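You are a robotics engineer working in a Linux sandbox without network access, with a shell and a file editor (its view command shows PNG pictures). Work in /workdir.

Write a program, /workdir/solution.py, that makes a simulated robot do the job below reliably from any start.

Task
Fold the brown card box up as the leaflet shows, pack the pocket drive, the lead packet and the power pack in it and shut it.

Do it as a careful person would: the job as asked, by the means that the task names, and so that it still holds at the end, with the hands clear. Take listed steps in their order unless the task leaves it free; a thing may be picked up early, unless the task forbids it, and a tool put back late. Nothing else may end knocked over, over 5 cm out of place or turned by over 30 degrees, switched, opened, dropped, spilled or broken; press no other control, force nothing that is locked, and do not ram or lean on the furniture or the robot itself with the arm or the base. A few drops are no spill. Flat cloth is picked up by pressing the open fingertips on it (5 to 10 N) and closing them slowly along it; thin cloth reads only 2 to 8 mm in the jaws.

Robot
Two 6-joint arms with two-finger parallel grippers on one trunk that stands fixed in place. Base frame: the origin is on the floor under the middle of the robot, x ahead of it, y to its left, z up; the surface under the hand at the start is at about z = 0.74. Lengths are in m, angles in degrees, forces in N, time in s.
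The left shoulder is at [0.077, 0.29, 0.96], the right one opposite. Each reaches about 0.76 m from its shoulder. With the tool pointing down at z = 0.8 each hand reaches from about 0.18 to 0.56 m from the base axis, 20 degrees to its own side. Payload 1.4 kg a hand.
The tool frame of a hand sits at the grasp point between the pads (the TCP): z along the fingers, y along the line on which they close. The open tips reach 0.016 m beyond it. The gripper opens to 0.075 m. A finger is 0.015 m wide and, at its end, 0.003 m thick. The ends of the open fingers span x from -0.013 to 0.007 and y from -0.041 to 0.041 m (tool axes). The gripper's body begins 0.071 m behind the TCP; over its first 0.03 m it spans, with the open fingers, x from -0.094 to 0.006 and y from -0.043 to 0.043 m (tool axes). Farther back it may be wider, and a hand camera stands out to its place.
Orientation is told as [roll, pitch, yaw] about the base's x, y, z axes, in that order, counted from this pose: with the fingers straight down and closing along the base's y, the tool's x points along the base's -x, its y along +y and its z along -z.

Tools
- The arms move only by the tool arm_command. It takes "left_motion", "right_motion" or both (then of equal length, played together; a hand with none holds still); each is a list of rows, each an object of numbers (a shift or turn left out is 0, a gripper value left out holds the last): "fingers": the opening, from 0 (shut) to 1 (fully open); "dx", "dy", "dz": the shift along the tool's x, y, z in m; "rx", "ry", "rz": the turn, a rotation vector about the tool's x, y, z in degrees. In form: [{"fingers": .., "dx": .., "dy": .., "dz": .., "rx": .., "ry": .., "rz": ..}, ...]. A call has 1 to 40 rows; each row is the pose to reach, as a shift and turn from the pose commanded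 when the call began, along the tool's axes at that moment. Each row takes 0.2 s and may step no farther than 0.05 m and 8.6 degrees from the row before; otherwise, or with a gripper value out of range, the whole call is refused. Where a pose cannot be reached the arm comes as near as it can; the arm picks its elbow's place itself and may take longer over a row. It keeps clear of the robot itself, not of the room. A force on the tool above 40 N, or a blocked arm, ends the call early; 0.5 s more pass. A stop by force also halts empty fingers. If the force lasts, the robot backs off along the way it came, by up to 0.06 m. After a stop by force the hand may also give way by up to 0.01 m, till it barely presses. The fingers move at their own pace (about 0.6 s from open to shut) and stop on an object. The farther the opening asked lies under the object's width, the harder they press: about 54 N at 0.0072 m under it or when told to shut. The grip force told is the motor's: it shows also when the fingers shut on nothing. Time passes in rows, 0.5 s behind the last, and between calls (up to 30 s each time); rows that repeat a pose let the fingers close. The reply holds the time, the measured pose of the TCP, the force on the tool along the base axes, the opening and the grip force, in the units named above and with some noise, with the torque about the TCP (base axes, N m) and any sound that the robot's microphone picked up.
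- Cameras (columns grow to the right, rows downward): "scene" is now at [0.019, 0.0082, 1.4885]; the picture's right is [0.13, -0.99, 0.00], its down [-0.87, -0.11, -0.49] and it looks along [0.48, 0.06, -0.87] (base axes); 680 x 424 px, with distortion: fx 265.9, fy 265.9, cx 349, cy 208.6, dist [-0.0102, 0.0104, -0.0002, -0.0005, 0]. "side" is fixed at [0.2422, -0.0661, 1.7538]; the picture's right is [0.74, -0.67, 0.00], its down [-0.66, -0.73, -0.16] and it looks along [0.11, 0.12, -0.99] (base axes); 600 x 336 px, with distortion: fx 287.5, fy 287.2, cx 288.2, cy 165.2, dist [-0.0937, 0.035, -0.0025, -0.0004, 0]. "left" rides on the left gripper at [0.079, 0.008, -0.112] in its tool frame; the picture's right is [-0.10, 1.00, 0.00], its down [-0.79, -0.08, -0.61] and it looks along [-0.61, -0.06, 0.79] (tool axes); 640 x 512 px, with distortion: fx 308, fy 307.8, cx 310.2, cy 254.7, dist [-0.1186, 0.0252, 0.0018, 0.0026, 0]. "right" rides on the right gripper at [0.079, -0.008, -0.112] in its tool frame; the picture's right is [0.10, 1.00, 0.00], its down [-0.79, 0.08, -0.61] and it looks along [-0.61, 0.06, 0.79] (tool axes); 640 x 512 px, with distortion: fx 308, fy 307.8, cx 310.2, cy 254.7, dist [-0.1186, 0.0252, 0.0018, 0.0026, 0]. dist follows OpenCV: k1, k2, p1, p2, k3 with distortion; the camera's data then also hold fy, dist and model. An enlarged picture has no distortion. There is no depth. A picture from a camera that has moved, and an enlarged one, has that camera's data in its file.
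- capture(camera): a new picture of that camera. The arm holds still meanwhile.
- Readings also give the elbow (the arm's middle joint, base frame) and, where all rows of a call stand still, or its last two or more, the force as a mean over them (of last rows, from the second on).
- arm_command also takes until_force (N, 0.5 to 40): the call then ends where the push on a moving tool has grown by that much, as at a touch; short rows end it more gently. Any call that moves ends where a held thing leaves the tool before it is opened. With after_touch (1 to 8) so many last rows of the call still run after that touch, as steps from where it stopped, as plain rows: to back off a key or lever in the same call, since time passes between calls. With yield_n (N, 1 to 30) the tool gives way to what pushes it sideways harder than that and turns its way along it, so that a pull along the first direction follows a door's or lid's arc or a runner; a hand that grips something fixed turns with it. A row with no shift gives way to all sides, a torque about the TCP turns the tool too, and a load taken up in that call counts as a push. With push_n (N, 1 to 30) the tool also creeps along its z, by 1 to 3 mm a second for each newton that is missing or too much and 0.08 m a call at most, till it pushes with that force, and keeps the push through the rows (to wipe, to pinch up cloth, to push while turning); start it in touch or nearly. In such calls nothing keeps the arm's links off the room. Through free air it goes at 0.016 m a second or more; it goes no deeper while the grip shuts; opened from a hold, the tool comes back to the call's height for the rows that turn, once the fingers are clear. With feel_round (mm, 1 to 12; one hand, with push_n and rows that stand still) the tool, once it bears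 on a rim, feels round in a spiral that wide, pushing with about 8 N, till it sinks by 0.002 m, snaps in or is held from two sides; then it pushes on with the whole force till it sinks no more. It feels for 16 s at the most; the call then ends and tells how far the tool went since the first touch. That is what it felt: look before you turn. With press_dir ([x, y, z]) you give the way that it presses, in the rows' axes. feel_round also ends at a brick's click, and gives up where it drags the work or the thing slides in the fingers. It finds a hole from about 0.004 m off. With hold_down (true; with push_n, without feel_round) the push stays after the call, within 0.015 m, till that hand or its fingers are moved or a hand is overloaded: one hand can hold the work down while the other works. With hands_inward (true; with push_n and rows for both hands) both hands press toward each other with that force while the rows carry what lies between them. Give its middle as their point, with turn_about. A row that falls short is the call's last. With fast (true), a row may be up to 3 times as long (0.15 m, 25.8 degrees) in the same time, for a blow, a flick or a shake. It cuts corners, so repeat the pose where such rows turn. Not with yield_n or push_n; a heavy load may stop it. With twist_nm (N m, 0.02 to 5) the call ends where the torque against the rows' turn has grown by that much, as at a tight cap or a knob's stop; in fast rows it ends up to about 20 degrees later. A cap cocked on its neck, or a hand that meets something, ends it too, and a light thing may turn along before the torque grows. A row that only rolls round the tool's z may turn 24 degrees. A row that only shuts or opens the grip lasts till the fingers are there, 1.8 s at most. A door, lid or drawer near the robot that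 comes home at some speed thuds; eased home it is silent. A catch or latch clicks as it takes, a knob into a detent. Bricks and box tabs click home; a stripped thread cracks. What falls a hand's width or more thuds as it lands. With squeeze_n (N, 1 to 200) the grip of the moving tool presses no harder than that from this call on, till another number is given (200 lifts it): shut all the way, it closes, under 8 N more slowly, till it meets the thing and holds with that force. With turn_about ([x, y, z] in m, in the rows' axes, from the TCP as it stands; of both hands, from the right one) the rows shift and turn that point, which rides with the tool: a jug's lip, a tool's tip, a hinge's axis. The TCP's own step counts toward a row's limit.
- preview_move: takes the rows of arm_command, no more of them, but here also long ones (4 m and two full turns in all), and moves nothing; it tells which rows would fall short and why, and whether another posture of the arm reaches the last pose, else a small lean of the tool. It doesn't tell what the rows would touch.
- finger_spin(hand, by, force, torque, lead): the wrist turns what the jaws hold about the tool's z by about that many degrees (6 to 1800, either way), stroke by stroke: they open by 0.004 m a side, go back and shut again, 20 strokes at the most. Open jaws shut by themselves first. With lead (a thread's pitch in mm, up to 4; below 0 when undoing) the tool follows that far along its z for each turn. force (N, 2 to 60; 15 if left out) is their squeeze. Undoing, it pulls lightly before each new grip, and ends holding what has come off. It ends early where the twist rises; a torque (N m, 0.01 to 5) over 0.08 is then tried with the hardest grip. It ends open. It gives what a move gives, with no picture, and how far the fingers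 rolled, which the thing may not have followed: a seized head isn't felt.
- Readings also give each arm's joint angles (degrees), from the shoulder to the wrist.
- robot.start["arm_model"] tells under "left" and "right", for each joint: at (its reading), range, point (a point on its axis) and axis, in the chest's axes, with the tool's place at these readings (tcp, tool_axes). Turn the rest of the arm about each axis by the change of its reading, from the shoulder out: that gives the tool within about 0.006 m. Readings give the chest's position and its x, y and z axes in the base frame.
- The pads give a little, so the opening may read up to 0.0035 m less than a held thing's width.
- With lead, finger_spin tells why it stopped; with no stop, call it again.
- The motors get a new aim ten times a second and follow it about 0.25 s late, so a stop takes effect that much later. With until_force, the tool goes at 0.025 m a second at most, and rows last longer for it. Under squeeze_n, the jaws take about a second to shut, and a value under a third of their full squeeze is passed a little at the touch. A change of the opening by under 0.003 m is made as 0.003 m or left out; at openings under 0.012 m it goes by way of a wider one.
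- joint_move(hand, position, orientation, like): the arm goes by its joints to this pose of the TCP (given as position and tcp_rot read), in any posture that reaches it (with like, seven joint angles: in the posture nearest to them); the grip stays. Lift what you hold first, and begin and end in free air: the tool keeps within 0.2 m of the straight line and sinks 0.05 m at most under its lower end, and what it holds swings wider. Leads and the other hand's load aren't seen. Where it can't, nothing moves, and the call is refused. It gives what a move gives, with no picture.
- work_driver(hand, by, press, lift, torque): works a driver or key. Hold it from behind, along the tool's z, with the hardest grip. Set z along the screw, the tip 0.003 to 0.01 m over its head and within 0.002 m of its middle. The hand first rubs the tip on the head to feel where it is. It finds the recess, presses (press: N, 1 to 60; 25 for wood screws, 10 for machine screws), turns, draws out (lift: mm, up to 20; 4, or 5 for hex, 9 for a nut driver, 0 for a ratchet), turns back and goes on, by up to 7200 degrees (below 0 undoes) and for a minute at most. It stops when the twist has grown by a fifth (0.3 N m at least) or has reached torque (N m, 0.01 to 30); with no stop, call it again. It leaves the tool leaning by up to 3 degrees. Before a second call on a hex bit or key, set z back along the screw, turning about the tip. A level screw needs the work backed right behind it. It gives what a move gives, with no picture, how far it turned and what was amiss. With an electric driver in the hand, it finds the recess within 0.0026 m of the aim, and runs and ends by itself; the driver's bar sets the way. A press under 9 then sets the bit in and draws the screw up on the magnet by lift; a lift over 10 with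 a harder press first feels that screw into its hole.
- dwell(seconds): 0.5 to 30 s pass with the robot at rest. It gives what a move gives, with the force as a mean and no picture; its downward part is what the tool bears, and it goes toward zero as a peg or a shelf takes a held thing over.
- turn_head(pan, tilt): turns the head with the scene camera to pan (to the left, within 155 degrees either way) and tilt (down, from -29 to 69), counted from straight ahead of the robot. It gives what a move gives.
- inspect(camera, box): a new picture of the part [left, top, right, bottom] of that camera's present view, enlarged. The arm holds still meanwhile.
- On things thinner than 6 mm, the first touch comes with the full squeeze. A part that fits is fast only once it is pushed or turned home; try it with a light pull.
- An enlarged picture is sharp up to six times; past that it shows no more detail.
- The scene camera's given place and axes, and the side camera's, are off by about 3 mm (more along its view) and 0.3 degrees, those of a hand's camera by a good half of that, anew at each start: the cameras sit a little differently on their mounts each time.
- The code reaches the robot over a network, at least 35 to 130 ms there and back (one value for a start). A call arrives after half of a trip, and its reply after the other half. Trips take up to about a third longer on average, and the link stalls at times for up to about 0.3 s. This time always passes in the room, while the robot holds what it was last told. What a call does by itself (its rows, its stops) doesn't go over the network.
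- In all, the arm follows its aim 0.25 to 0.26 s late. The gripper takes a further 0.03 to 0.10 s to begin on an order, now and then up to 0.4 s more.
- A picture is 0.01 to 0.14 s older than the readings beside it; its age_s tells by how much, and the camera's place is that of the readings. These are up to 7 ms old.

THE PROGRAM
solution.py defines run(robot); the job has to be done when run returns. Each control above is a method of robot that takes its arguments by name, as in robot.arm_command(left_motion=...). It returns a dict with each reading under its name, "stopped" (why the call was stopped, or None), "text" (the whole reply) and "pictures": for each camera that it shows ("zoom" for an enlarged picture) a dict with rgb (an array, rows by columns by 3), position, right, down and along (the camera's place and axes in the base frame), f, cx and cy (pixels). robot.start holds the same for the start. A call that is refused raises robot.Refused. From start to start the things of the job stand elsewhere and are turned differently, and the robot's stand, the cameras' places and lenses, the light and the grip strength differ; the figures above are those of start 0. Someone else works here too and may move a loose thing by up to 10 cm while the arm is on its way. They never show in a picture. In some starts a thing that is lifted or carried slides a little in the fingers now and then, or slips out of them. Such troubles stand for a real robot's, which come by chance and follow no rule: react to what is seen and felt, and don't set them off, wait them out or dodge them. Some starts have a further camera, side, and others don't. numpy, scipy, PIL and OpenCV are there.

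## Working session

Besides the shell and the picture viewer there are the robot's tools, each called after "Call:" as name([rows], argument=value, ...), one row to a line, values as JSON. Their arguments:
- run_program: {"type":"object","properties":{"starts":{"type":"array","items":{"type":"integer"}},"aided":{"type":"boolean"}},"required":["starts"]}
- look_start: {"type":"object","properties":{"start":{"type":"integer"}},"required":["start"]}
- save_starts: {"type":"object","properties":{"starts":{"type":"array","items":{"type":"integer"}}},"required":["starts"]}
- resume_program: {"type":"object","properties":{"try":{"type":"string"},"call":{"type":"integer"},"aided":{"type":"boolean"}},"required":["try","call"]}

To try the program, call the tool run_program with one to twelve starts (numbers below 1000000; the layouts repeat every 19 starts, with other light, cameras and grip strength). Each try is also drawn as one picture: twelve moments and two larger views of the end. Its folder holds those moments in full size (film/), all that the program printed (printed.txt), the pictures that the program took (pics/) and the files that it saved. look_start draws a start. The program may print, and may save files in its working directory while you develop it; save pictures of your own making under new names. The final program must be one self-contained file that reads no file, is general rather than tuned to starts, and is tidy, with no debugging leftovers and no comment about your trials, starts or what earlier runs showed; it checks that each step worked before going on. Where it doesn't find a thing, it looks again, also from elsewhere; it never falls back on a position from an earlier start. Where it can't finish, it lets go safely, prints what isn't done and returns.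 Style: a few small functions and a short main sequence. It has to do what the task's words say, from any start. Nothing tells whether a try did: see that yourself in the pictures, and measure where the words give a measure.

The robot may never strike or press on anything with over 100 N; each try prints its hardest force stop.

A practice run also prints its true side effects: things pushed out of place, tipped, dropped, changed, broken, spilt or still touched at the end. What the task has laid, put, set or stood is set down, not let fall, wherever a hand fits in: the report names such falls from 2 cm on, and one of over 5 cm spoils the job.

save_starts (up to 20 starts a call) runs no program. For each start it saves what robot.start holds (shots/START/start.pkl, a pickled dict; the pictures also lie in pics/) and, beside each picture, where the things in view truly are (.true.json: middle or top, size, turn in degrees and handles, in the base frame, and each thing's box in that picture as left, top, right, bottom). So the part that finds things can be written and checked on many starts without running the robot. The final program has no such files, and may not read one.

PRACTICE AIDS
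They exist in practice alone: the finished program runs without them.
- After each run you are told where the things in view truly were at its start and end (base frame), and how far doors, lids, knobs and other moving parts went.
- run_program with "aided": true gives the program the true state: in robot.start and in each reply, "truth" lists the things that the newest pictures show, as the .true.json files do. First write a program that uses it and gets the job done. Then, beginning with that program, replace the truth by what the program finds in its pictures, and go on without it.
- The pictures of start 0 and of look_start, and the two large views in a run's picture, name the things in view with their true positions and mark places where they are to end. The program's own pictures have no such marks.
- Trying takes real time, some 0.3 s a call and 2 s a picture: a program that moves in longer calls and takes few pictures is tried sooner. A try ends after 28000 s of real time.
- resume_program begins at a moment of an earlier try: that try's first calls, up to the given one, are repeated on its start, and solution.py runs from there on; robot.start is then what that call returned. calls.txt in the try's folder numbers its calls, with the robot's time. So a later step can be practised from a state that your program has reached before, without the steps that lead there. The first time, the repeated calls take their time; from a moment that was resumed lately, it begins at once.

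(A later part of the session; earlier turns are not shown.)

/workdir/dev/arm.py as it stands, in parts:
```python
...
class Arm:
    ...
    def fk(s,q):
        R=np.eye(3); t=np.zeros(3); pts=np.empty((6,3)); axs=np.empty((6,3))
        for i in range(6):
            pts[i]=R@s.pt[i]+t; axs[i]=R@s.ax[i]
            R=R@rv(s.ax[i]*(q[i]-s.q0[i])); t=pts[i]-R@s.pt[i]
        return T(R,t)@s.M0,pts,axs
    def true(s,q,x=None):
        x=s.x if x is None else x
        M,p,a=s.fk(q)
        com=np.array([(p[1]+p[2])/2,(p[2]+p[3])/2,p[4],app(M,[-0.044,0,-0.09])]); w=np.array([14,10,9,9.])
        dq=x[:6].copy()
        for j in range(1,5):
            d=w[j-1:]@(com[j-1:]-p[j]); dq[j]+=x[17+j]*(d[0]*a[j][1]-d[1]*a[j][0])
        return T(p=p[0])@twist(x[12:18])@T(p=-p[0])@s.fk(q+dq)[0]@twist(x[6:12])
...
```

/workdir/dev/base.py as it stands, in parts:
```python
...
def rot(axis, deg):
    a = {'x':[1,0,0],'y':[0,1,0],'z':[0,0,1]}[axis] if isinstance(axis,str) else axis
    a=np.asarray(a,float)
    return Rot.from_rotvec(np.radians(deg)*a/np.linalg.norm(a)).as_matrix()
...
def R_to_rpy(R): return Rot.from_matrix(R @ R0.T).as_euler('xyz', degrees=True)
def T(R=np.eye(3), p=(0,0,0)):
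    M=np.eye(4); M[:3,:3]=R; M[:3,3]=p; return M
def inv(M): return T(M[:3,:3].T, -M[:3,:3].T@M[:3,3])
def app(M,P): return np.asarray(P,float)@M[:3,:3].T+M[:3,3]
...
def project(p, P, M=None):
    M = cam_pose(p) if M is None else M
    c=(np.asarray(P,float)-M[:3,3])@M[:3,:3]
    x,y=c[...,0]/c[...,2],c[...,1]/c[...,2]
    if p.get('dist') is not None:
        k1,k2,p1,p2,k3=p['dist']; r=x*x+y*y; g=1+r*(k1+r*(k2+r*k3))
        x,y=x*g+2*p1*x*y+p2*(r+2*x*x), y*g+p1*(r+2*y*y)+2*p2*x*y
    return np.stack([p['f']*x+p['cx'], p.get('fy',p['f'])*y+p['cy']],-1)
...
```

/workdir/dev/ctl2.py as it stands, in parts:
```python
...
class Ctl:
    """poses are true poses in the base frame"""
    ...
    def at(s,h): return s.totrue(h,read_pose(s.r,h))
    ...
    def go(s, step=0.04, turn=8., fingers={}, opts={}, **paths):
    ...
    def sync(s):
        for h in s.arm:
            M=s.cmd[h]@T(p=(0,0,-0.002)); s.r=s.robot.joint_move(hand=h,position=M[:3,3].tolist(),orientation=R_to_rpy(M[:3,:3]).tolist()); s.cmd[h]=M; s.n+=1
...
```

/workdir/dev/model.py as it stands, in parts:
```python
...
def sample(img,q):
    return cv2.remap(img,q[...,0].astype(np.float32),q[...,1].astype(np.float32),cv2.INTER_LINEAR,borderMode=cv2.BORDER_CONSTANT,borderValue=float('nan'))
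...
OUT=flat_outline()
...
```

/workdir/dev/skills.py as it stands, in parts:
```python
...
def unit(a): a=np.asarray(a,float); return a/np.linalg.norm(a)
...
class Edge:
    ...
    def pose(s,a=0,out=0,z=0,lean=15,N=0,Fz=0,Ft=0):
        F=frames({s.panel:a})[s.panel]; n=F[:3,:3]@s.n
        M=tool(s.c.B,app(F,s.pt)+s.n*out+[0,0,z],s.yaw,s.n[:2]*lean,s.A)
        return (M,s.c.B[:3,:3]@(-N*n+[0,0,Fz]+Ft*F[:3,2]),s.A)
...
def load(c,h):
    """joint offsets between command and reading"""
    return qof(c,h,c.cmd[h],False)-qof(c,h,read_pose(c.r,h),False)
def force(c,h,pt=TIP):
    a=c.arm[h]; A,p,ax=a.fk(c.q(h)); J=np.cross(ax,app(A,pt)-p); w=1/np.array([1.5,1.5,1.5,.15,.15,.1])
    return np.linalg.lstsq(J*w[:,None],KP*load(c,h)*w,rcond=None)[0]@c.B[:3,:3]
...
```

View /tmp/lay.png

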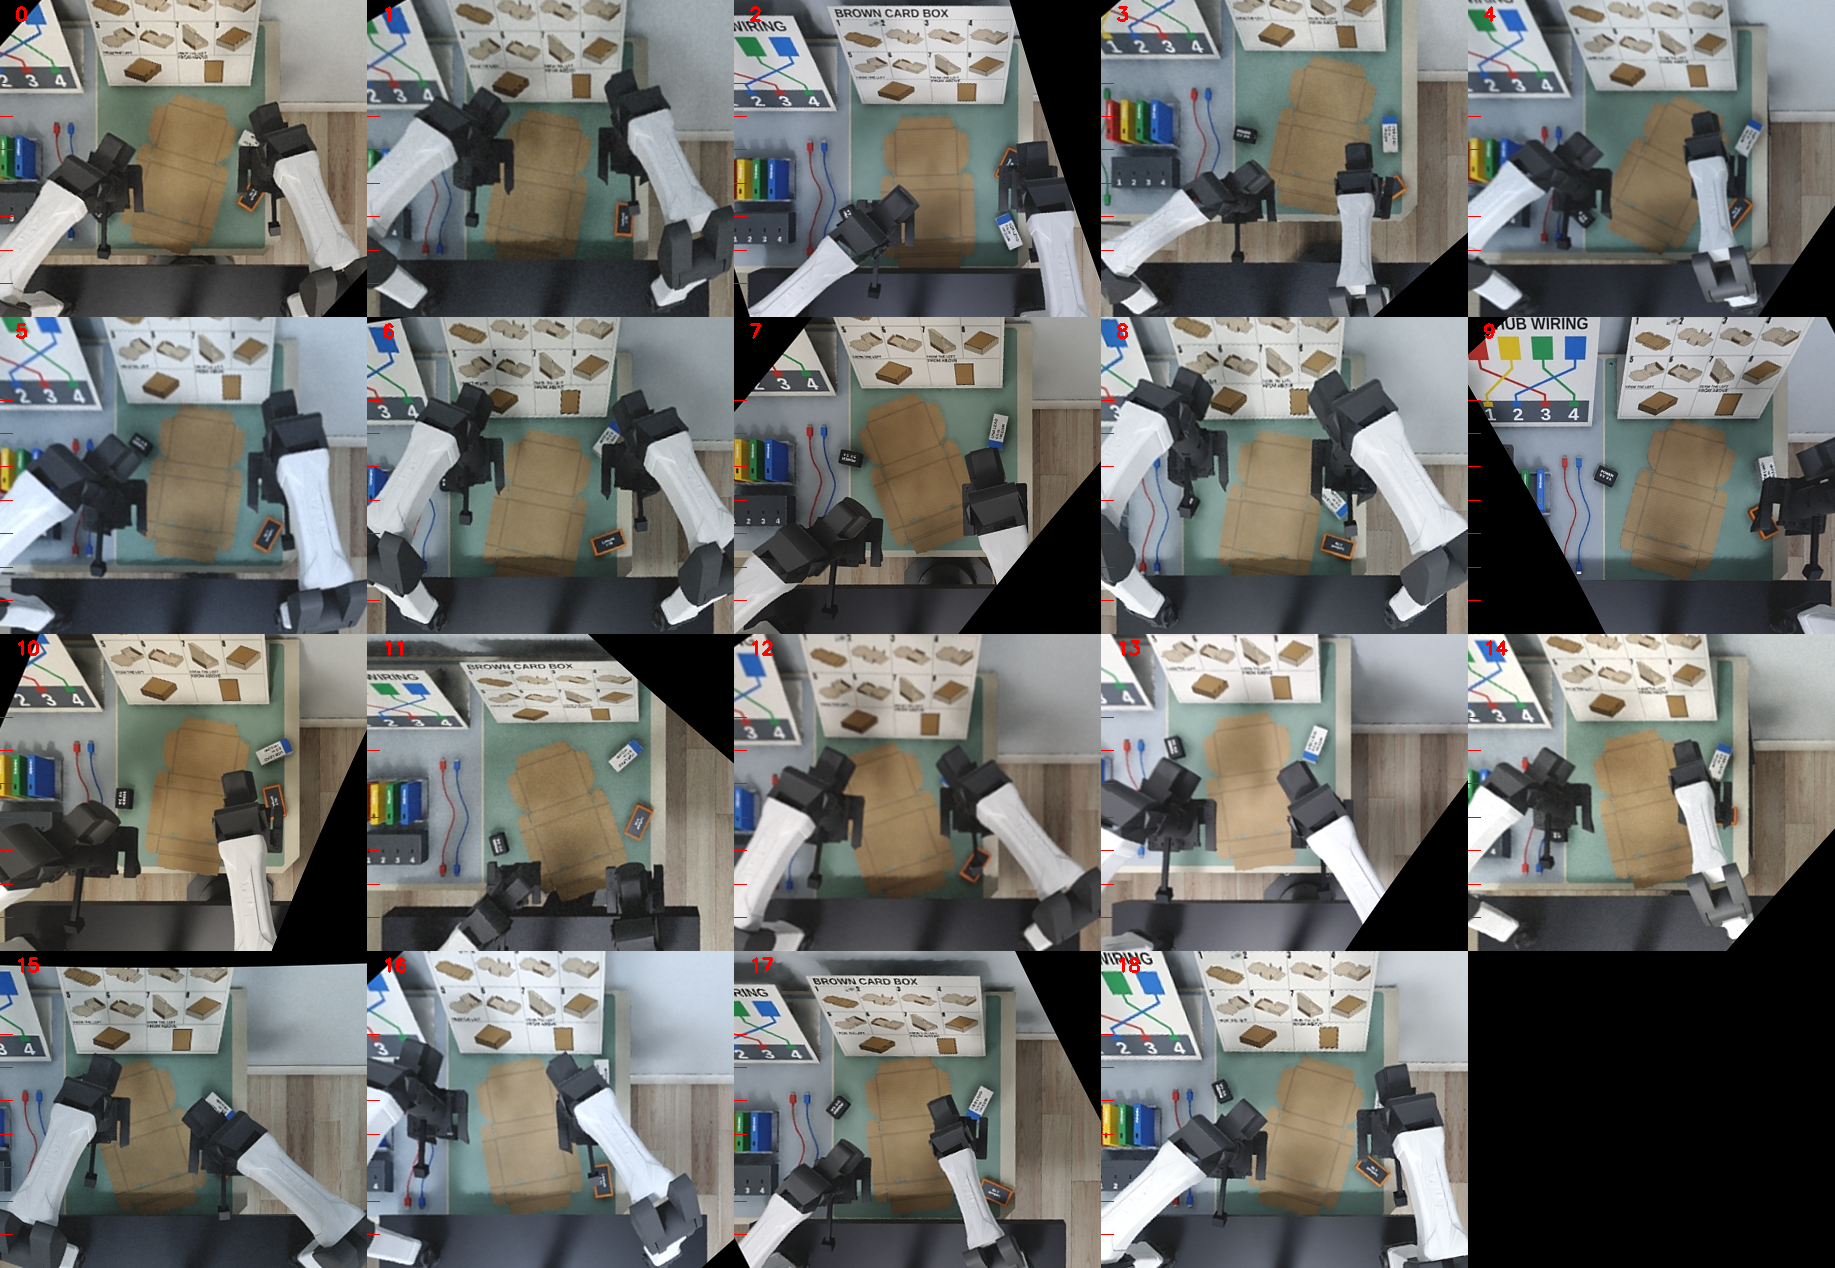

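View /workdir/runs/014_start0/film.png

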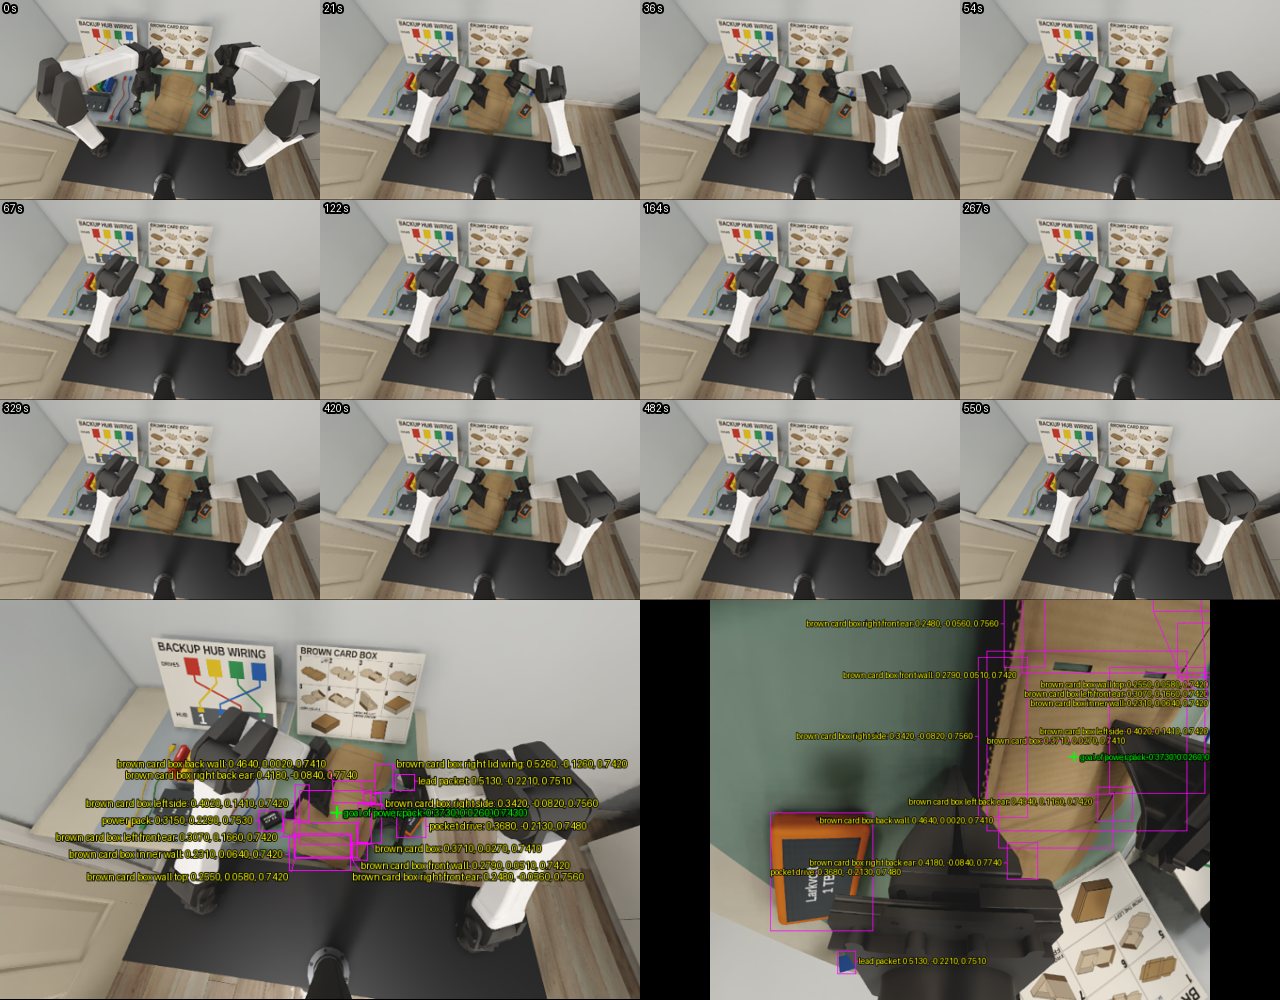

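```bash
cd /workdir; python3 - <<'EOF'
import sys; sys.path.insert(0,'/workdir/dev')
from ctl2 import *
np.set_printoptions(precision=3)
st=pickle.load(open('shots/0/start.pkl','rb'))
a=Arm(st['arm_model']['right'])
print(np.degrees(a.rng).T)
M,p,ax=a.fk(np.radians([0,0,0,0,0,0]))
print(p,ax,M,sep='\n')
M,p,ax=a.fk(a.q0); print(np.degrees(a.q0)); print(p,ax,M,sep='\n'); print(app(inv(M),p))
import json
for s in range(19):
    d=json.load(open(f'shots/{s}/pics/000_scene.true.json'))['things']
    t=[t for t in d if t['name']=='brown card box'][0]; B=T(rot('z',t['yaw']+90),[*t['centre'][:2],0.74])
    print(s,t['centre'][:2],t['yaw']+90,[(x['name'][:6],*(app(inv(B),x['centre'])[:2]*1e3).round().astype(int).tolist(),int((x['yaw']-t['yaw']-90)%180)) for x in d if x['name'] in('pocket drive','lead packet','power pack')])
EOF
```

```text
[[-148.  -88.    2.  -88.    2. -118.]
 [ 173.  118.  175.   88.  178.  118.]]
[[ 0.06  -0.3    0.919]
 [ 0.08  -0.3    0.96 ]
 [ 0.08  -0.3    1.224]
 [ 0.02  -0.3    1.469]
 [-0.02  -0.3    1.543]
 [ 0.02  -0.265  1.543]]
[[ 0.  0.  1.]
 [-0.  1.  0.]
 [-0.  1. -0.]
 [-0.  1.  0.]
 [ 1.  0. -0.]
 [-0.  1. -0.]]
[[ 1.     0.    -0.     0.064]
 [ 0.    -0.     1.    -0.134]
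 [ 0.    -1.    -0.     1.543]
 [ 0.     0.     0.     1.   ]]
[16.84 14.6  94.51 70.71 89.69 16.73]
[[ 0.06  -0.3    0.919]
 [ 0.079 -0.294  0.96 ]
 [ 0.143 -0.275  1.216]
 [ 0.383 -0.202  1.192]
 [ 0.421 -0.191  1.118]
 [ 0.384 -0.202  1.083]]
[[ 0.     0.     1.   ]
 [-0.29   0.957  0.   ]
 [-0.29   0.957  0.   ]
 [-0.29   0.957  0.   ]
 [-0.957 -0.29  -0.003]
 [ 0.001  0.006 -1.   ]]
[[-1.    -0.002  0.001  0.34 ]
 [-0.002  1.     0.006 -0.201]
 [-0.001  0.006 -1.     0.952]
 [ 0.     0.     0.     1.   ]]
[[ 0.28  -0.098  0.032]
 [ 0.261 -0.092 -0.009]
 [ 0.197 -0.072 -0.265]
 [-0.044  0.    -0.24 ]
 [-0.082  0.011 -0.166]
 [-0.044  0.    -0.131]]
0 [0.368, 0.021] -16.0 [('pocket', 64, -225, 163), ('lead p', 206, -193, 79), ('power ', -108, 185, 145)]
1 [0.32, 0.042] -11.0 [('pocket', 18, -265, 8), ('lead p', 244, -219, 126), ('power ', 131, 201, 83)]
2 [0.31, -0.031] 2.0 [('pocket', 138, -246, 152), ('lead p', -57, -238, 22), ('power ', 4, 228, 26)]
3 [0.48, -0.101] -12.0 [('pocket', -61, -228, 136), ('lead p', 104, -198, 14), ('power ', 13, 222, 91)]
4 [0.384, -0.019] -26.0 [('pocket', 48, -238, 168), ('lead p', 264, -176, 178), ('power ', -163, 165, 70)]
5 [0.39, -0.028] -8.0 [('pocket', -61, -237, 159), ('lead p', 135, -204, 169), ('power ', 148, 172, 63)]
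6 [0.307, 0.045] -11.0 [('pocket', 2, -221, 121), ('lead p', 298, -162, 154), ('power ', 83, 269, 101)]
7 [0.429, -0.025] 21.0 [('pocket', -112, -210, 66), ('lead p', 86, -264, 147), ('power ', 171, 168, 57)]
8 [0.309, 0.044] -10.0 [('pocket', -14, -209, 83), ('lead p', 113, -175, 54), ('power ', 30, 244, 162)]
9 [0.342, -0.055] -15.0 [('pocket', 60, -255, 42), ('lead p', 194, -227, 26), ('power ', 67, 229, 81)]
10 [0.404, -0.036] -9.0 [('pocket', 78, -226, 22), ('lead p', 223, -203, 124), ('power ', 20, 214, 6)]
11 [0.336, -0.066] 19.0 [('pocket', -12, -205, 136), ('lead p', 188, -234, 112), ('power ', 62, 206, 177)]
12 [0.329, 0.049] 18.0 [('pocket', -135, -192, 129), ('lead p', 144, -220, 125), ('power ', 154, 169, 160)]
13 [0.417, 0.084] 9.0 [('pocket', -23, -200, 89), ('lead p', 165, -202, 150), ('power ', 221, 206, 7)]
14 [0.368, -0.008] 13.0 [('pocket', -10, -208, 76), ('lead p', 144, -244, 146), ('power ', 50, 268, 169)]
15 [0.327, 0.092] 18.0 [('pocket', -76, -211, 135), ('lead p', 76, -236, 29), ('power ', 272, 125, 88)]
16 [0.333, 0.051] 10.0 [('pocket', -108, -195, 178), ('lead p', 193, -247, 171), ('power ', 116, 229, 73)]
17 [0.342, 0.002] 7.0 [('pocket', -136, -221, 60), ('lead p', 130, -207, 145), ('power ', 170, 209, 133)]
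18 [0.33, -0.056] -16.0 [('pocket', 18, -212, 67), ('lead p', 223, -183, 8), ('power ', 119, 278, 38)]
```

```bash
cd /workdir; cat > solution.py <<'EOF'
import sys; sys.path.insert(0,'/workdir/dev')
from skills import *
def run(robot):
    c=Ctl(robot,pickle.load(open('/workdir/dev/cal0.pkl','rb'))); B=c.B; c.pics=robot.start['pictures']
    c.sync(); c.go(left=pose([0.28,0.4,1.0],[0,0,0]))
    sc=c.pics['scene']; out=[]
    view=unit(np.array([0.33,-0.1,0.95])-sc['position'])
    z=unit([0.3,1,0]); z=unit(z-view*(z@view))
    for name,y in (('a',view),('b',np.cross(view,z)),('c',-view),('d',-np.cross(view,z))):
        M=T(np.array([np.cross(y,z),y,z]).T,[0.33,0.02,0.95])
        q,e=c.arm['right'].ik(M,c.q('right')); print(name,e,np.degrees(q))
        if e>1e-3: continue
        for f in (0,1):
            A=c.arm['right'].fk(q)[0]
            c.r=robot.joint_move(hand='right',position=A[:3,3].tolist(),orientation=R_to_rpy(A[:3,:3]).tolist()); c.cmd['right']=A
            c.go(right=[M]*5,fingers={'right':f})
            u=project(sc,app(M,[-0.02,0,-0.12]))
            r=robot.inspect(camera='scene',box=[int(u[0]-100),int(u[1]-62),int(u[0]+100),int(u[1]+62)])
            out.append((r['pictures']['zoom'],c.at('right'),c.q('right'),f))
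    pickle.dump(out,open('/workdir/dev/hand_pics.pkl','wb'))
EOF
```

```text
(no output)
```

Call:
run_program(starts=[0], aided=true)

```text
start 0: the program ran to its end; ended at 16 s after 15 calls; force stops 0; side effects: none; picture: runs/015_start0/film.png
truly, at the start (base frame, m): brown card box middle [0.368, 0.021, 0.741], turned -106.0 degrees; pocket drive middle [0.368, -0.213, 0.748], turned 147.0 degrees; brown card box inside top [0.37, 0.02, 0.743], turned -106.0 degrees; lead packet middle [0.513, -0.221, 0.751], turned 63.0 degrees; power pack middle [0.315, 0.229, 0.753], turned -51.0 degrees; brown card box left front ear middle [0.307, 0.161, 0.741], turned to -0.0 degrees (shut 90.0, open 0.0); brown card box front wall middle [0.276, 0.047, 0.741], turned to -0.0 degrees (shut 90.0, open 0.0); brown card box wall top middle [0.252, 0.054, 0.741], turned to -0.0 degrees (shut 90.0, open 0.0); brown card box left side middle [0.401, 0.134, 0.741], turned to 0.0 degrees (shut 90.0, open 0.0); brown card box inner wall middle [0.229, 0.061, 0.741], turned to 0.0 degrees (shut 90.0, open 0.0); brown card box right side middle [0.336, -0.093, 0.741], turned to 0.0 degrees (shut 90.0, open 0.0); brown card box right back ear middle [0.427, -0.119, 0.741], turned to 0.0 degrees (shut 90.0, open 0.0); brown card box right front ear middle [0.242, -0.065, 0.741], turned to -0.0 degrees (shut 90.0, open 0.0); brown card box left back ear middle [0.492, 0.108, 0.741], turned to 0.0 degrees (shut 90.0, open 0.0); brown card box right lid wing middle [0.52, -0.135, 0.741], turned to 0.0 degrees (shut 90.0, open 0.0); brown card box back wall middle [0.46, -0.006, 0.741], turned to -0.0 degrees (shut 90.0, open 0.0)
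truly, at the end (base frame, m): brown card box middle [0.368, 0.021, 0.741], turned -106.0 degrees; pocket drive middle [0.368, -0.213, 0.748], turned 147.0 degrees; brown card box inside top [0.37, 0.02, 0.743], turned -106.0 degrees; lead packet middle [0.513, -0.221, 0.751], turned 63.0 degrees; power pack middle [0.315, 0.229, 0.753], turned -51.0 degrees; brown card box front wall middle [0.276, 0.047, 0.741], turned to -0.0 degrees (shut 90.0, open 0.0); brown card box wall top middle [0.252, 0.054, 0.741], turned to -0.0 degrees (shut 90.0, open 0.0); brown card box inner wall middle [0.229, 0.061, 0.741], turned to 0.0 degrees (shut 90.0, open 0.0); brown card box right side middle [0.336, -0.093, 0.741], turned to 0.0 degrees (shut 90.0, open 0.0); brown card box right front ear middle [0.242, -0.065, 0.741], turned to -0.0 degrees (shut 90.0, open 0.0); brown card box left side middle [0.401, 0.134, 0.741], turned to 0.0 degrees (shut 90.0, open 0.0); brown card box back wall middle [0.46, -0.006, 0.741], turned to -0.0 degrees (shut 90.0, open 0.0); brown card box left front ear middle [0.307, 0.161, 0.741], turned to -0.0 degrees (shut 90.0, open 0.0); usb hub middle [0.323, 0.5, 0.764], turned -90.0 degrees; red usb plug middle [0.25, 0.37, 0.744], turned -90.0 degrees; blue usb plug middle [0.25, 0.328, 0.744], turned -90.0 degrees
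truly, parts that move: brown card box left front ear turns from 90 (shut) to 0 (open) degrees: -0 at the start, -0 to -0 on the way, -0 at the end; brown card box front wall turns from 90 (shut) to 0 (open) degrees: -0 at the start, -0 to -0 on the way, -0 at the end; brown card box wall top turns from 90 (shut) to 0 (open) degrees: -0 at the start, -0 to -0 on the way, -0 at the end; brown card box left side turns from 90 (shut) to 0 (open) degrees: 0 at the start, 0 to 0 on the way, 0 at the end; brown card box inner wall turns from 90 (shut) to 0 (open) degrees: 0 at the start, 0 to 0 on the way, 0 at the end; brown card box right side turns from 90 (shut) to 0 (open) degrees: 0 at the start, 0 to 0 on the way, 0 at the end; brown card box right back ear turns from 90 (shut) to 0 (open) degrees: 0 at the start, 0 to 0 on the way, 0 at the end; brown card box right front ear turns from 90 (shut) to 0 (open) degrees: -0 at the start, -0 to -0 on the way, -0 at the end
a 0.3469030193092815 [ 14.2  96.6 175.  -88.    2.  118. ]
b 0.09500350660866065 [ 33.1  38.7 149.8 -88.   49.3 118. ]
c 1.0184724823481079e-06 [ 32.2  20.  148.4 -79.9  49.8  55.4]
d 7.639838378376356e-06 [ 42.8  11.2 156.3 -79.2  60.5 -34.1]
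```

```bash
cd /workdir; cat > /tmp/hp.py <<'EOF'
import sys; sys.path.insert(0,'/workdir/dev')
from base import *
L=pickle.load(open('/workdir/dev/hand_pics.pkl','rb')); ims=[]
for i,(p,M,q,f) in enumerate(L):
    res=0.0005; z=np.arange(0.04,-0.32,-res); a=np.arange(-0.13,0.13,res)
    A,Z=np.meshgrid(a,z,indexing='ij')
    P=np.stack([A,0*A,Z],-1) if i<2 else np.stack([0*A-0.02,A,Z],-1)
    u=project(p,app(M,P)).astype(np.float32); im=cv2.remap(((p['rgb']/255.)**0.5*255).astype(np.uint8),u[...,0],u[...,1],cv2.INTER_CUBIC)
    for v in np.arange(-0.1,0.11,0.05): y=int((v+0.13)/res); cv2.line(im,(0,y),(720,y),(255,0,0),1); cv2.putText(im,f'{v:.2f}',(0,y),0,0.4,(255,255,0))
    for v in np.arange(0,-0.31,-0.05): x=int((0.04-v)/res); cv2.line(im,(x,0),(x,520),(255,0,0),1); cv2.putText(im,f'{v:.2f}',(x,12),0,0.4,(255,255,0))
    ims.append(im)
cv2.imwrite('/tmp/hp.png',np.vstack([np.hstack(ims[:2]),np.hstack(ims[2:])])[:,:,::-1])
EOF
python3 /tmp/hp.py
```

```text
(no output)
```

View /tmp/hp.png

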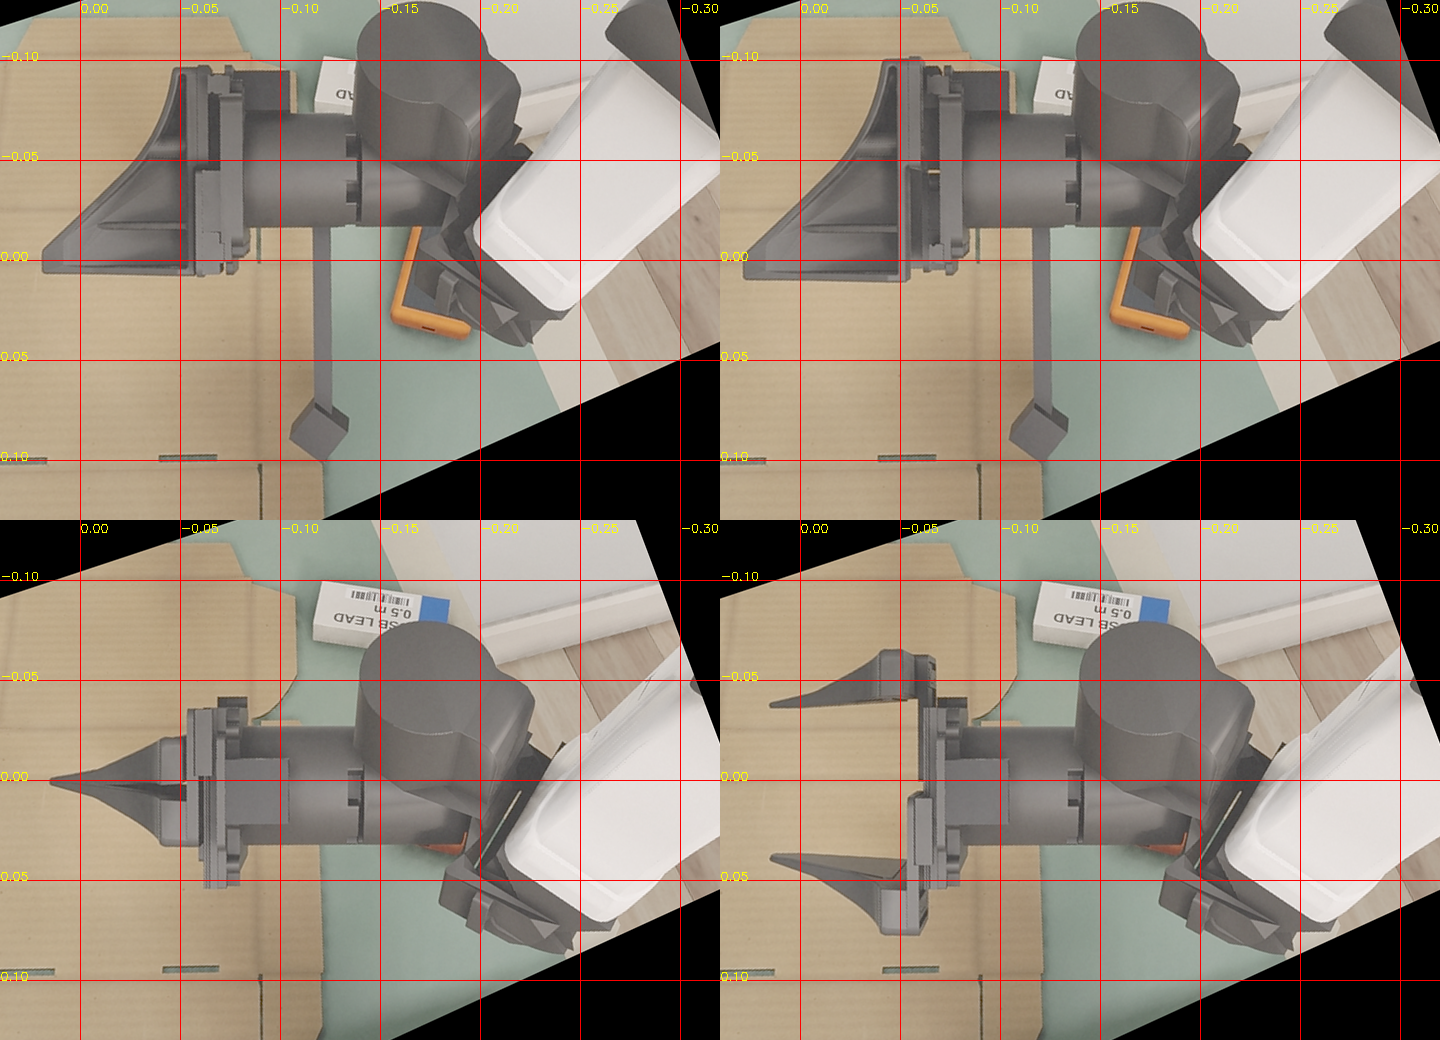

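```bash
cd /workdir; cat > /tmp/pl.py <<'EOF'
import sys; sys.path.insert(0,'/workdir/dev')
from model import *
import json
for s in (0,3,7,10,13):
    st=pickle.load(open(f'/workdir/shots/{s}/start.pkl','rb')); rays=[]
    for cam in ('scene','side'):
        p=st['pictures'][cam]; x=np.arange(0.02,0.3,0.001)
        P=np.stack([x,0*x,0*x+0.74],1); g=np.mean([sample(p['rgb'].astype(np.float32).mean(2),project(p,P+[0,y,0])[None])[0] for y in (-0.03,0,0.03)],0)
        x0=x[np.argmax((g>g[60:80].mean()+12)&(x>0.11))]; rays.append((p['position'][0],p['position'][2],x0))
    (a,b,c),(d,e,f)=rays
    z=np.linspace(0.74,1,261); X1=c+(a-c)*(z-.74)/(b-.74); X2=f+(d-f)*(z-.74)/(e-.74); i=np.argmin(abs(X1-X2)); print(s,np.round(rays,3).tolist(),X1[i],z[i])
P,N=OUT
for s in range(19):
    d=json.load(open(f'/workdir/shots/{s}/pics/000_scene.true.json'))['things']
    t=[t for t in d if t['name']=='brown card box'][0]; B=T(rot('z',t['yaw']+90),[*t['centre'][:2],0.74]); o=[]
    for x in d:
        if x['name'] in('pocket drive','lead packet','power pack'):
            M=inv(T(rot('z',x['yaw']),x['centre']))@B
            f=lambda Q:np.linalg.norm(np.maximum(np.abs(app(M,Q)[:,:2])-np.array(x['size'][:2])/2,0),axis=1)
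            sg=1 if x['name'][:2]=='po' and x['name'][2]=='w' else -1
            o.append((int(f(P).min()*1e3),(f(np.array([[-.116,sg*.133,0],[.111,sg*.133,0]]))*1e3).astype(int).tolist(),x['size']if s<4 else ''))
    print(s,o)
EOF
python3 /tmp/pl.py
```

```text
0 [[0.019, 1.488, 0.191], [0.242, 1.754, 0.186]] 0.18686372745490995 0.758
3 [[0.022, 1.492, 0.195], [0.205, 2.047, 0.163]] 0.16693221690590124 0.862
7 [[0.019, 1.49, 0.193], [0.332, 1.732, 0.151]] 0.16958770994401506 0.841
10 [[0.019, 1.49, 0.191], [0.336, 1.68, 0.151]] 0.1694397919722631 0.834
13 [[0.023, 1.492, 0.228], [0.296, 1.67, 0.233]] 0.22800000000000017 0.74
0 [(45, [150, 74], [0.098, 0.054, 0.017]), (13, [306, 83], [0.1, 0.042, 0.022]), (13, [26, 190], [0.06, 0.042, 0.026])]
1 [(92, [139, 110], [0.098, 0.054, 0.017]), (40, [319, 104], [0.1, 0.042, 0.022]), (36, [226, 39], [0.06, 0.042, 0.026])]
2 [(61, [227, 66], [0.098, 0.054, 0.017]), (60, [98, 146], [0.1, 0.042, 0.022]), (56, [120, 113], [0.06, 0.042, 0.026])]
3 [(35, [56, 160], [0.098, 0.054, 0.017]), (38, [176, 40], [0.1, 0.042, 0.022]), (51, [123, 96], [0.06, 0.042, 0.026])]
4 [(61, [139, 88], ''), (26, [331, 105], ''), (27, [34, 249], '')]
5 [(56, [63, 150], ''), (36, [209, 44], ''), (12, [233, 22], '')]
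6 [(25, [91, 111], ''), (22, [361, 135], ''), (95, [210, 108], '')]
7 [(19, [21, 183], ''), (80, [190, 102], ''), (4, [253, 33], '')]
8 [(17, [84, 97], ''), (1, [195, 5], ''), (75, [149, 100], '')]
9 [(63, [181, 76], ''), (60, [274, 100], ''), (58, [172, 69], '')]
10 [(46, [163, 49], ''), (22, [296, 78], ''), (50, [122, 86], '')]
11 [(12, [76, 110], ''), (53, [273, 73], ''), (45, [156, 54], '')]
12 [(20, [24, 209], ''), (40, [221, 40], ''), (12, [235, 27], '')]
13 [(11, [69, 107], ''), (33, [236, 33], ''), (54, [313, 95], '')]
14 [(14, [93, 89], ''), (62, [229, 65], ''), (101, [178, 113], '')]
15 [(19, [34, 162], ''), (56, [175, 60], ''), (2, [367, 140], '')]
16 [(30, [34, 172], ''), (92, [276, 92], ''), (62, [215, 63], '')]
17 [(37, [37, 207], ''), (23, [202, 30], ''), (46, [263, 73], '')]
18 [(17, [127, 66], ''), (33, [288, 69], ''), (105, [244, 109], '')]
```

```bash
cd /workdir
mkdir -p dev/src; cat > dev/build.sh <<'EOF'
#!/bin/sh
cd /workdir/dev; cat src/*.py > sol.py; python3 -c "import sol"
EOF
chmod +x dev/build.sh
cat > dev/src/10_geometry.py <<'EOF'
"""Fold the flat card box, pack three things in it and shut it.

Lengths are in m and angles in degrees unless noted; a pose is a 4 x 4 matrix. The box frame
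has its origin under the middle of the box's floor: x toward the lid, y to the left, z up.
"""
import itertools

import cv2
import numpy as np
from scipy.spatial.transform import Rotation

TABLE = 0.74
CARD = 0.0026
HANDS = ('left', 'right')
SIGN = {'left': 1, 'right': -1}
OTHER = {'left': 'right', 'right': 'left'}
X, Y, Z = np.eye(3)
DOWN = np.diag([-1.0, 1.0, -1.0])
TIP = np.array([0.001, 0.0, 0.016])
MAX_OPENING = 0.075


class Setback(Exception):
    """A step could not be planned or did not work."""


# ---------------------------------------------------------------- geometry

def unit(v):
    return np.asarray(v, float) / np.linalg.norm(v, axis=-1, keepdims=True)


def turn(axis, degrees):
    """Rotation matrices about an axis."""
    return Rotation.from_rotvec(np.multiply.outer(degrees, unit(axis)), degrees=True).as_matrix()


def pose(rotation=np.eye(3), place=(0, 0, 0), point=(0, 0, 0)):
    """Poses with that rotation whose own `point` lies at `place`."""
    origin = np.asarray(place, float) - (rotation @ np.asarray(point, float)[..., None])[..., 0]
    result = np.zeros(origin.shape[:-1] + (4, 4))
    result[..., :3, :3], result[..., :3, 3], result[..., 3, 3] = rotation, origin, 1
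    return result


def flat_pose(x, y, yaw, z=TABLE):
    return pose(turn(Z, yaw), (x, y, z))


def yaw_of(frame):
    return np.degrees(np.arctan2(frame[1, 0], frame[0, 0]))


def carry(frame, points):
    """Points of a frame, seen from outside it."""
    points = np.asarray(points, float)
    if points.ndim == 1:
        return frame[..., :3, :3] @ points + frame[..., :3, 3]
    return points @ np.swapaxes(frame[..., :3, :3], -1, -2) + frame[..., None, :3, 3]


def shifted(frame, shift):
    return pose(place=shift) @ frame


def twist(six):
    """The pose given by a shift and a rotation vector in radians."""
    return pose(cv2.Rodrigues(np.array(six[3:], float))[0], six[:3])


def mismatch(a, b):
    """Shift and rotation vector (radians) from pose b to pose a."""
    return np.r_[a[:3, 3] - b[:3, 3], Rotation.from_matrix(a[:3, :3] @ b[:3, :3].T).as_rotvec()]


inv = np.linalg.inv


# ---------------------------------------------------------------- the card blank

def blank_panels():
    """Each panel's parent, a point and the axis of its crease, and its outline when flat."""
    def mirrored(outline):
        return [(x, -y) for x, y in outline[::-1]]

    def whole(half):
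        return half + mirrored(half)

    panels = {
        'floor': (None, (0, 0), X, whole([(-74, 96.7), (74, 96.7)])),
        'front wall': ('floor', (-74, 0), Y, whole([(-117, 98.2), (-74, 98.2)])),
        'wall top': ('front wall', (-116.5, 0), Y, whole([(-124, 93.6), (-117, 93.8)])),
        'inner wall': ('wall top', (-123.8, 0), Y, whole(
            [(-164.5, 36), (-167.5, 38), (-167.5, 69), (-164.5, 71), (-164.5, 91), (-124, 93.6)])),
        'back wall': ('floor', (74, 0), -Y, whole([(74, 96.6), (117.2, 96.6)])),
        'lid': ('back wall', (116.5, 0), -Y, whole([(117.2, 93), (254.6, 93)])),
        'flap': ('lid', (253.7, 0), -Y, whole([(254, 86.4), (289.4, 75.6)]))}
    outlines = {
        'side': [(-70.6, 96.7), (-71.4, 99.8), (-71.4, 139.4), (71.4, 139.4), (71.4, 99.8), (70.6, 96.7)],
        'front ear': [(-70.6, 99.8), (-126.2, 99.8), (-126.2, 127.8), (-106, 137.8), (-70.6, 137.8)],
        'back ear': [(70.6, 99.8), (70.6, 137.8), (101.6, 137.8), (121.4, 127.5), (121.4, 99.8)],
        'wing': [(123.5, 92), (125.5, 100), (131.5, 108), (143, 116.5), (161.5, 126.6), (234.7, 126.6),
                 (247.5, 92)]}
    for hand, s in SIGN.items():
        for part, parent, point, axis in (('side', 'floor', (0, 96.7 * s), X * s),
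                                          ('front ear', f'{hand} side', (-70.6, 0), Y),
                                          ('back ear', f'{hand} side', (70.6, 0), -Y),
                                          ('wing', 'lid', (0, 92 * s), X * s)):
            outline = outlines[part] if s > 0 else mirrored(outlines[part])
            panels[f'{hand} {part}'] = parent, point, axis, outline
    return {name: (parent, np.r_[np.array(point) / 1000, CARD / 2], axis, np.array(outline) / 1000)
            for name, (parent, point, axis, outline) in panels.items()}


PANELS = blank_panels()


def panel_frames(place, angles):
    """For each panel, the pose that takes its flat outline to where it is."""
    frames = {'floor': place}
    for name, (parent, point, axis, _) in PANELS.items():
        if parent:
            bend = cv2.Rodrigues(axis * np.radians(angles.get(name, 0.0)))[0]
            frames[name] = frames[parent] @ pose(bend, point, point)
    return frames


def panel_block(name, frame):
    """The block around a panel: its pose and half size."""
    low, high = PANELS[name][3].min(0), PANELS[name][3].max(0)
    return frame @ pose(place=np.r_[(low + high) / 2, CARD / 2]), np.r_[(high - low) / 2, CARD / 2]


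def block_distance(points, block):
    frame, half = block
    beyond = np.abs((points - frame[:3, 3]) @ frame[:3, :3]) - half
    return np.linalg.norm(np.maximum(beyond, 0), axis=-1) + np.minimum(beyond.max(-1), 0)


EOF
cat > dev/src/20_arm.py <<'EOF'
# ---------------------------------------------------------------- the arms

JOINTS = [0, 1, 3, 4, 5, 6]
STIFFNESS = np.array([280.0, 420.0, 330.0, 14.0, 13.0, 10.0])  # N m per radian


def hand_balls(opening):
    """Balls (x, y, z, radius) that cover the hand, in the tool frame; the fingers come first."""
    finger = []
    for z, back, thick in ((13, -6, 3), (7, -12, 4), (0, -18, 6), (-7, -24, 8), (-15, -31, 11),
                           (-25, -44, 16), (-37, -64, 23), (-50, -94, 25)):
        radius = max(thick / 2, 2.5)
        for x in np.linspace(back + radius, 6 - radius, int((6 - back) / (2 * radius)) + 1):
            finger += [(x, s * (opening * 500 + thick / 2), z, radius) for s in (1, -1)]
    rail = [(x, y, -68, 15) for x in (-81, -56, -31, -7) for y in (-32, -11, 11, 32)]
    motor = [(-44, 0, z, 31) for z in (-105, -135, -165)] + [(-80, 0, -92, 18)]
    camera = [(x, 0, -120, 11) for x in (0, 20, 40, 60)] + [(85, 0, -118, 21)]
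    return np.array(finger + rail + motor + camera) / 1000


FINGER_BALLS = len(hand_balls(0)) - 25


class Arm:
    """One arm's kinematics (radians), with a fitted model of how the tool lies off its readings."""
    # Expected sizes of the joint offsets, the camera's mount error, the stand's error and the sag.
    SPREAD = np.r_[0.02, 0.02, 0.02, 0.06, 0.02, 0.02, [0.002] * 3, [0.01] * 3, [0.012] * 3, [0.01] * 3,
                   0.003, 0.003, 0.008, 0.015]

    def __init__(self, model, chest):
        self.given = np.radians(model['at'])[JOINTS]
        self.limits = np.radians(model['range'])[JOINTS]
        self.points = np.array(model['point'])[JOINTS] + chest
        self.axes = unit(np.array(model['axis'])[JOINTS])
        self.tool = pose(Rotation.from_matrix(np.array(model['tool_axes']).T).as_matrix(), model['tcp'] + chest)
        self.errors = np.zeros(len(self.SPREAD))
        self.straight, self.pivots, _ = self.forward(np.zeros(6))

    def forward(self, joints):
        """The tool's pose as read, and each joint's point and axis."""
        rotation, shift, points, axes = np.eye(3), np.zeros(3), np.empty((6, 3)), np.empty((6, 3))
        for i in range(6):
            points[i], axes[i] = rotation @ self.points[i] + shift, rotation @ self.axes[i]
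            rotation = rotation @ cv2.Rodrigues(self.axes[i] * (joints[i] - self.given[i]))[0]
            shift = points[i] - rotation @ self.points[i]
        return pose(rotation, shift) @ self.tool, points, axes

    def true_pose(self, joints, errors=None):
        errors = self.errors if errors is None else errors
        tool, points, axes = self.forward(joints)
        middles = np.array([(points[1] + points[2]) / 2, (points[2] + points[3]) / 2, points[4],
                            carry(tool, (-0.044, 0, -0.09))])
        weights = np.array([14.0, 10.0, 9.0, 9.0])
        bent = joints + errors[:6]
        for j in range(1, 5):
            lever = weights[j - 1:] @ (middles[j - 1:] - points[j])
            bent[j] += errors[17 + j] * (lever[0] * axes[j][1] - lever[1] * axes[j][0])
        stand = pose(place=points[0]) @ twist(errors[12:18]) @ pose(place=-points[0])
        return stand @ self.forward(bent)[0] @ twist(errors[6:12])

    def calibrate(self, samples):
        """Fit the errors to pairs of joint readings and tool poses; return each pair's misfit."""
        weight = np.array([1, 1, 1, 0.2, 0.2, 0.2]) / 0.0006

        def residual(errors):
            return np.r_[np.ravel([mismatch(self.true_pose(joints, errors), tool) * weight
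                                   for joints, tool in samples]), errors / self.SPREAD]

        for _ in range(3):
            now = residual(self.errors)
            slope = np.array([residual(self.errors + step) - now for step in np.eye(len(self.errors)) * 1e-5])
            self.errors = self.errors - np.linalg.lstsq(slope.T / 1e-5, now, rcond=None)[0]
        return np.linalg.norm(residual(self.errors)[:6 * len(samples)].reshape(-1, 6), axis=1) * 0.0006

    def inverse(self, tools):
        """Joints for any number of read poses, their degrees of slack, and balls over the links."""
        base, shoulder, elbow, wrist, pan, roll = self.pivots
        cross = np.array([roll[0], pan[1], pan[2]])
        motion = tools @ inv(self.straight)
        centre = carry(motion, cross)
        swing = np.arctan2(centre[..., 1] - base[1], centre[..., 0] - base[0])
        out = np.stack([np.cos(swing), np.sin(swing), 0 * swing], -1)
        local = np.stack([out, np.cross(Z, out), 0 * out + Z], -2) @ motion[..., :3, :3]
        pitch = np.arctan2(local[..., 0, 1], local[..., 2, 1])
        ahead = np.sin(pitch)[..., None] * out + np.cos(pitch)[..., None] * Z
        across = np.cos(pitch)[..., None] * out - np.sin(pitch)[..., None] * Z
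        at_wrist = centre - ahead * (cross - wrist)[2] - across * (cross - wrist)[0]
        at_shoulder = base + out * (shoulder - base)[0] + Z * (shoulder - base)[2]
        span = at_wrist - at_shoulder
        upper, fore = np.hypot(*(elbow - shoulder)[::2]), np.hypot(*(wrist - elbow)[::2])
        cosine = ((span ** 2).sum(-1) - upper ** 2 - fore ** 2) / (2 * upper * fore)
        bend = np.arccos(np.clip(cosine, -1, 1))
        lift = np.arctan2((span * out).sum(-1), span[..., 2]) - np.arctan2(fore * np.sin(bend),
                                                                         upper + fore * np.cos(bend))
        first = lift - np.arctan2(*(elbow - shoulder)[::2])
        both = lift + bend - np.arctan2(*(wrist - elbow)[::2])
        joints = np.stack([swing, first, both - first, (pitch - both + np.pi) % (2 * np.pi) - np.pi,
                           np.arccos(np.clip(local[..., 1, 1], -1, 1)),
                           np.arctan2(local[..., 1, 0], -local[..., 1, 2])], -1)
        slack = np.minimum(joints - self.limits[:, 0], self.limits[:, 1] - joints).min(-1)
        at_elbow = at_shoulder + upper * (np.sin(lift)[..., None] * out + np.cos(lift)[..., None] * Z)
        links = [centre - across * 0.04, at_wrist] + [at_wrist + (at_elbow - at_wrist) * s for s in (0.2, 0.45, 0.7, 1)]
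        links = np.stack(links, -2)
        return joints, np.degrees(np.minimum(slack, bend / 2 - 0.1)), np.concatenate([links, 0 * links[..., :1] + 0.046], -1)

    def joints_for(self, tool, force=None, point=TIP):
        """The joints to command so that the tool truly has that pose and pushes with that force."""
        guess = tool
        for _ in range(4):
            joints = self.inverse(guess)[0]
            guess = guess @ inv(self.true_pose(joints)) @ tool
        if force is not None:
            joints = joints + self.levers(joints, point) @ force / STIFFNESS
        return np.clip(joints, self.limits[:, 0] + 0.01, self.limits[:, 1] - 0.01)

    def levers(self, joints, point):
        tool, points, axes = self.forward(joints)
        return np.cross(axes, carry(tool, point) - points)

    def balls(self, tools, opening):
        """Slack of the joints and balls over hand and forearm, for any number of true poses."""
        _, slack, links = self.inverse(tools)
        hand = hand_balls(opening)
        centres = carry(tools, hand[:, :3])
        return slack, np.concatenate([np.concatenate([centres, 0 * centres[..., :1] + hand[:, 3:]], -1), links], -2)


EOF
dev/build.sh; python3 - <<'EOF'
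import sys,pickle; sys.path.insert(0,'/workdir/dev')
from sol import *
np.set_printoptions(precision=4,suppress=True)
for s in (0,5,9):
  st=pickle.load(open(f'/workdir/shots/{s}/start.pkl','rb'))
  for h in HANDS:
    a=Arm(st['arm_model'][h],np.array(st['chest position']))
    rng=np.random.default_rng(0); e=[]
    for i in range(200):
        q=np.radians(rng.uniform([-60,0,50,-80,20,-110],[60,60,150,80,160,110])); M=a.forward(q)[0]
        q2,sl,_=a.inverse(M); e.append(np.abs(mismatch(a.forward(q2)[0],M)))
    print(h,np.percentile(e,95,axis=0),st['chest position'],len(hand_balls(0)))
print([k for k in st]); print(st['pictures']['left'].keys())
EOF
```

```text
left [0.3331 0.6836 0.3172 2.6053 0.0003 2.7788] [-0.0002, -0.0, 0.9599] 91
right [0.0001 0.0001 0.0001 0.0001 0.0001 0.0002] [-0.0002, -0.0, 0.9599] 91
left [0.3332 0.6836 0.3173 2.605  0.0002 2.7787] [0.0, 0.0001, 0.96] 91
right [0.     0.     0.     0.0002 0.0002 0.0002] [0.0, 0.0001, 0.96] 91
left [0.3332 0.6835 0.3173 2.6049 0.0004 2.7787] [-0.0002, 0.0003, 0.96] 91
right [0.0001 0.0001 0.0001 0.0004 0.0004 0.0003] [-0.0002, 0.0003, 0.96] 91
['stopped', 'text', 't', 'left_position', 'left_tcp_rot', 'left_contact_force', 'left_torque', 'left_width', 'left_gripper_force', 'left_joint angles', 'left_elbow', 'right_position', 'right_tcp_rot', 'right_contact_force', 'right_torque', 'right_width', 'right_gripper_force', 'right_joint angles', 'right_elbow', 'chest position', 'chest axes', 'head pan, tilt', 'pictures', 'arm_model']
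dict_keys(['position', 'right', 'down', 'along', 'f', 'cx', 'cy', 'fy', 'dist', 'model', 'age_s', 'rgb'])
```

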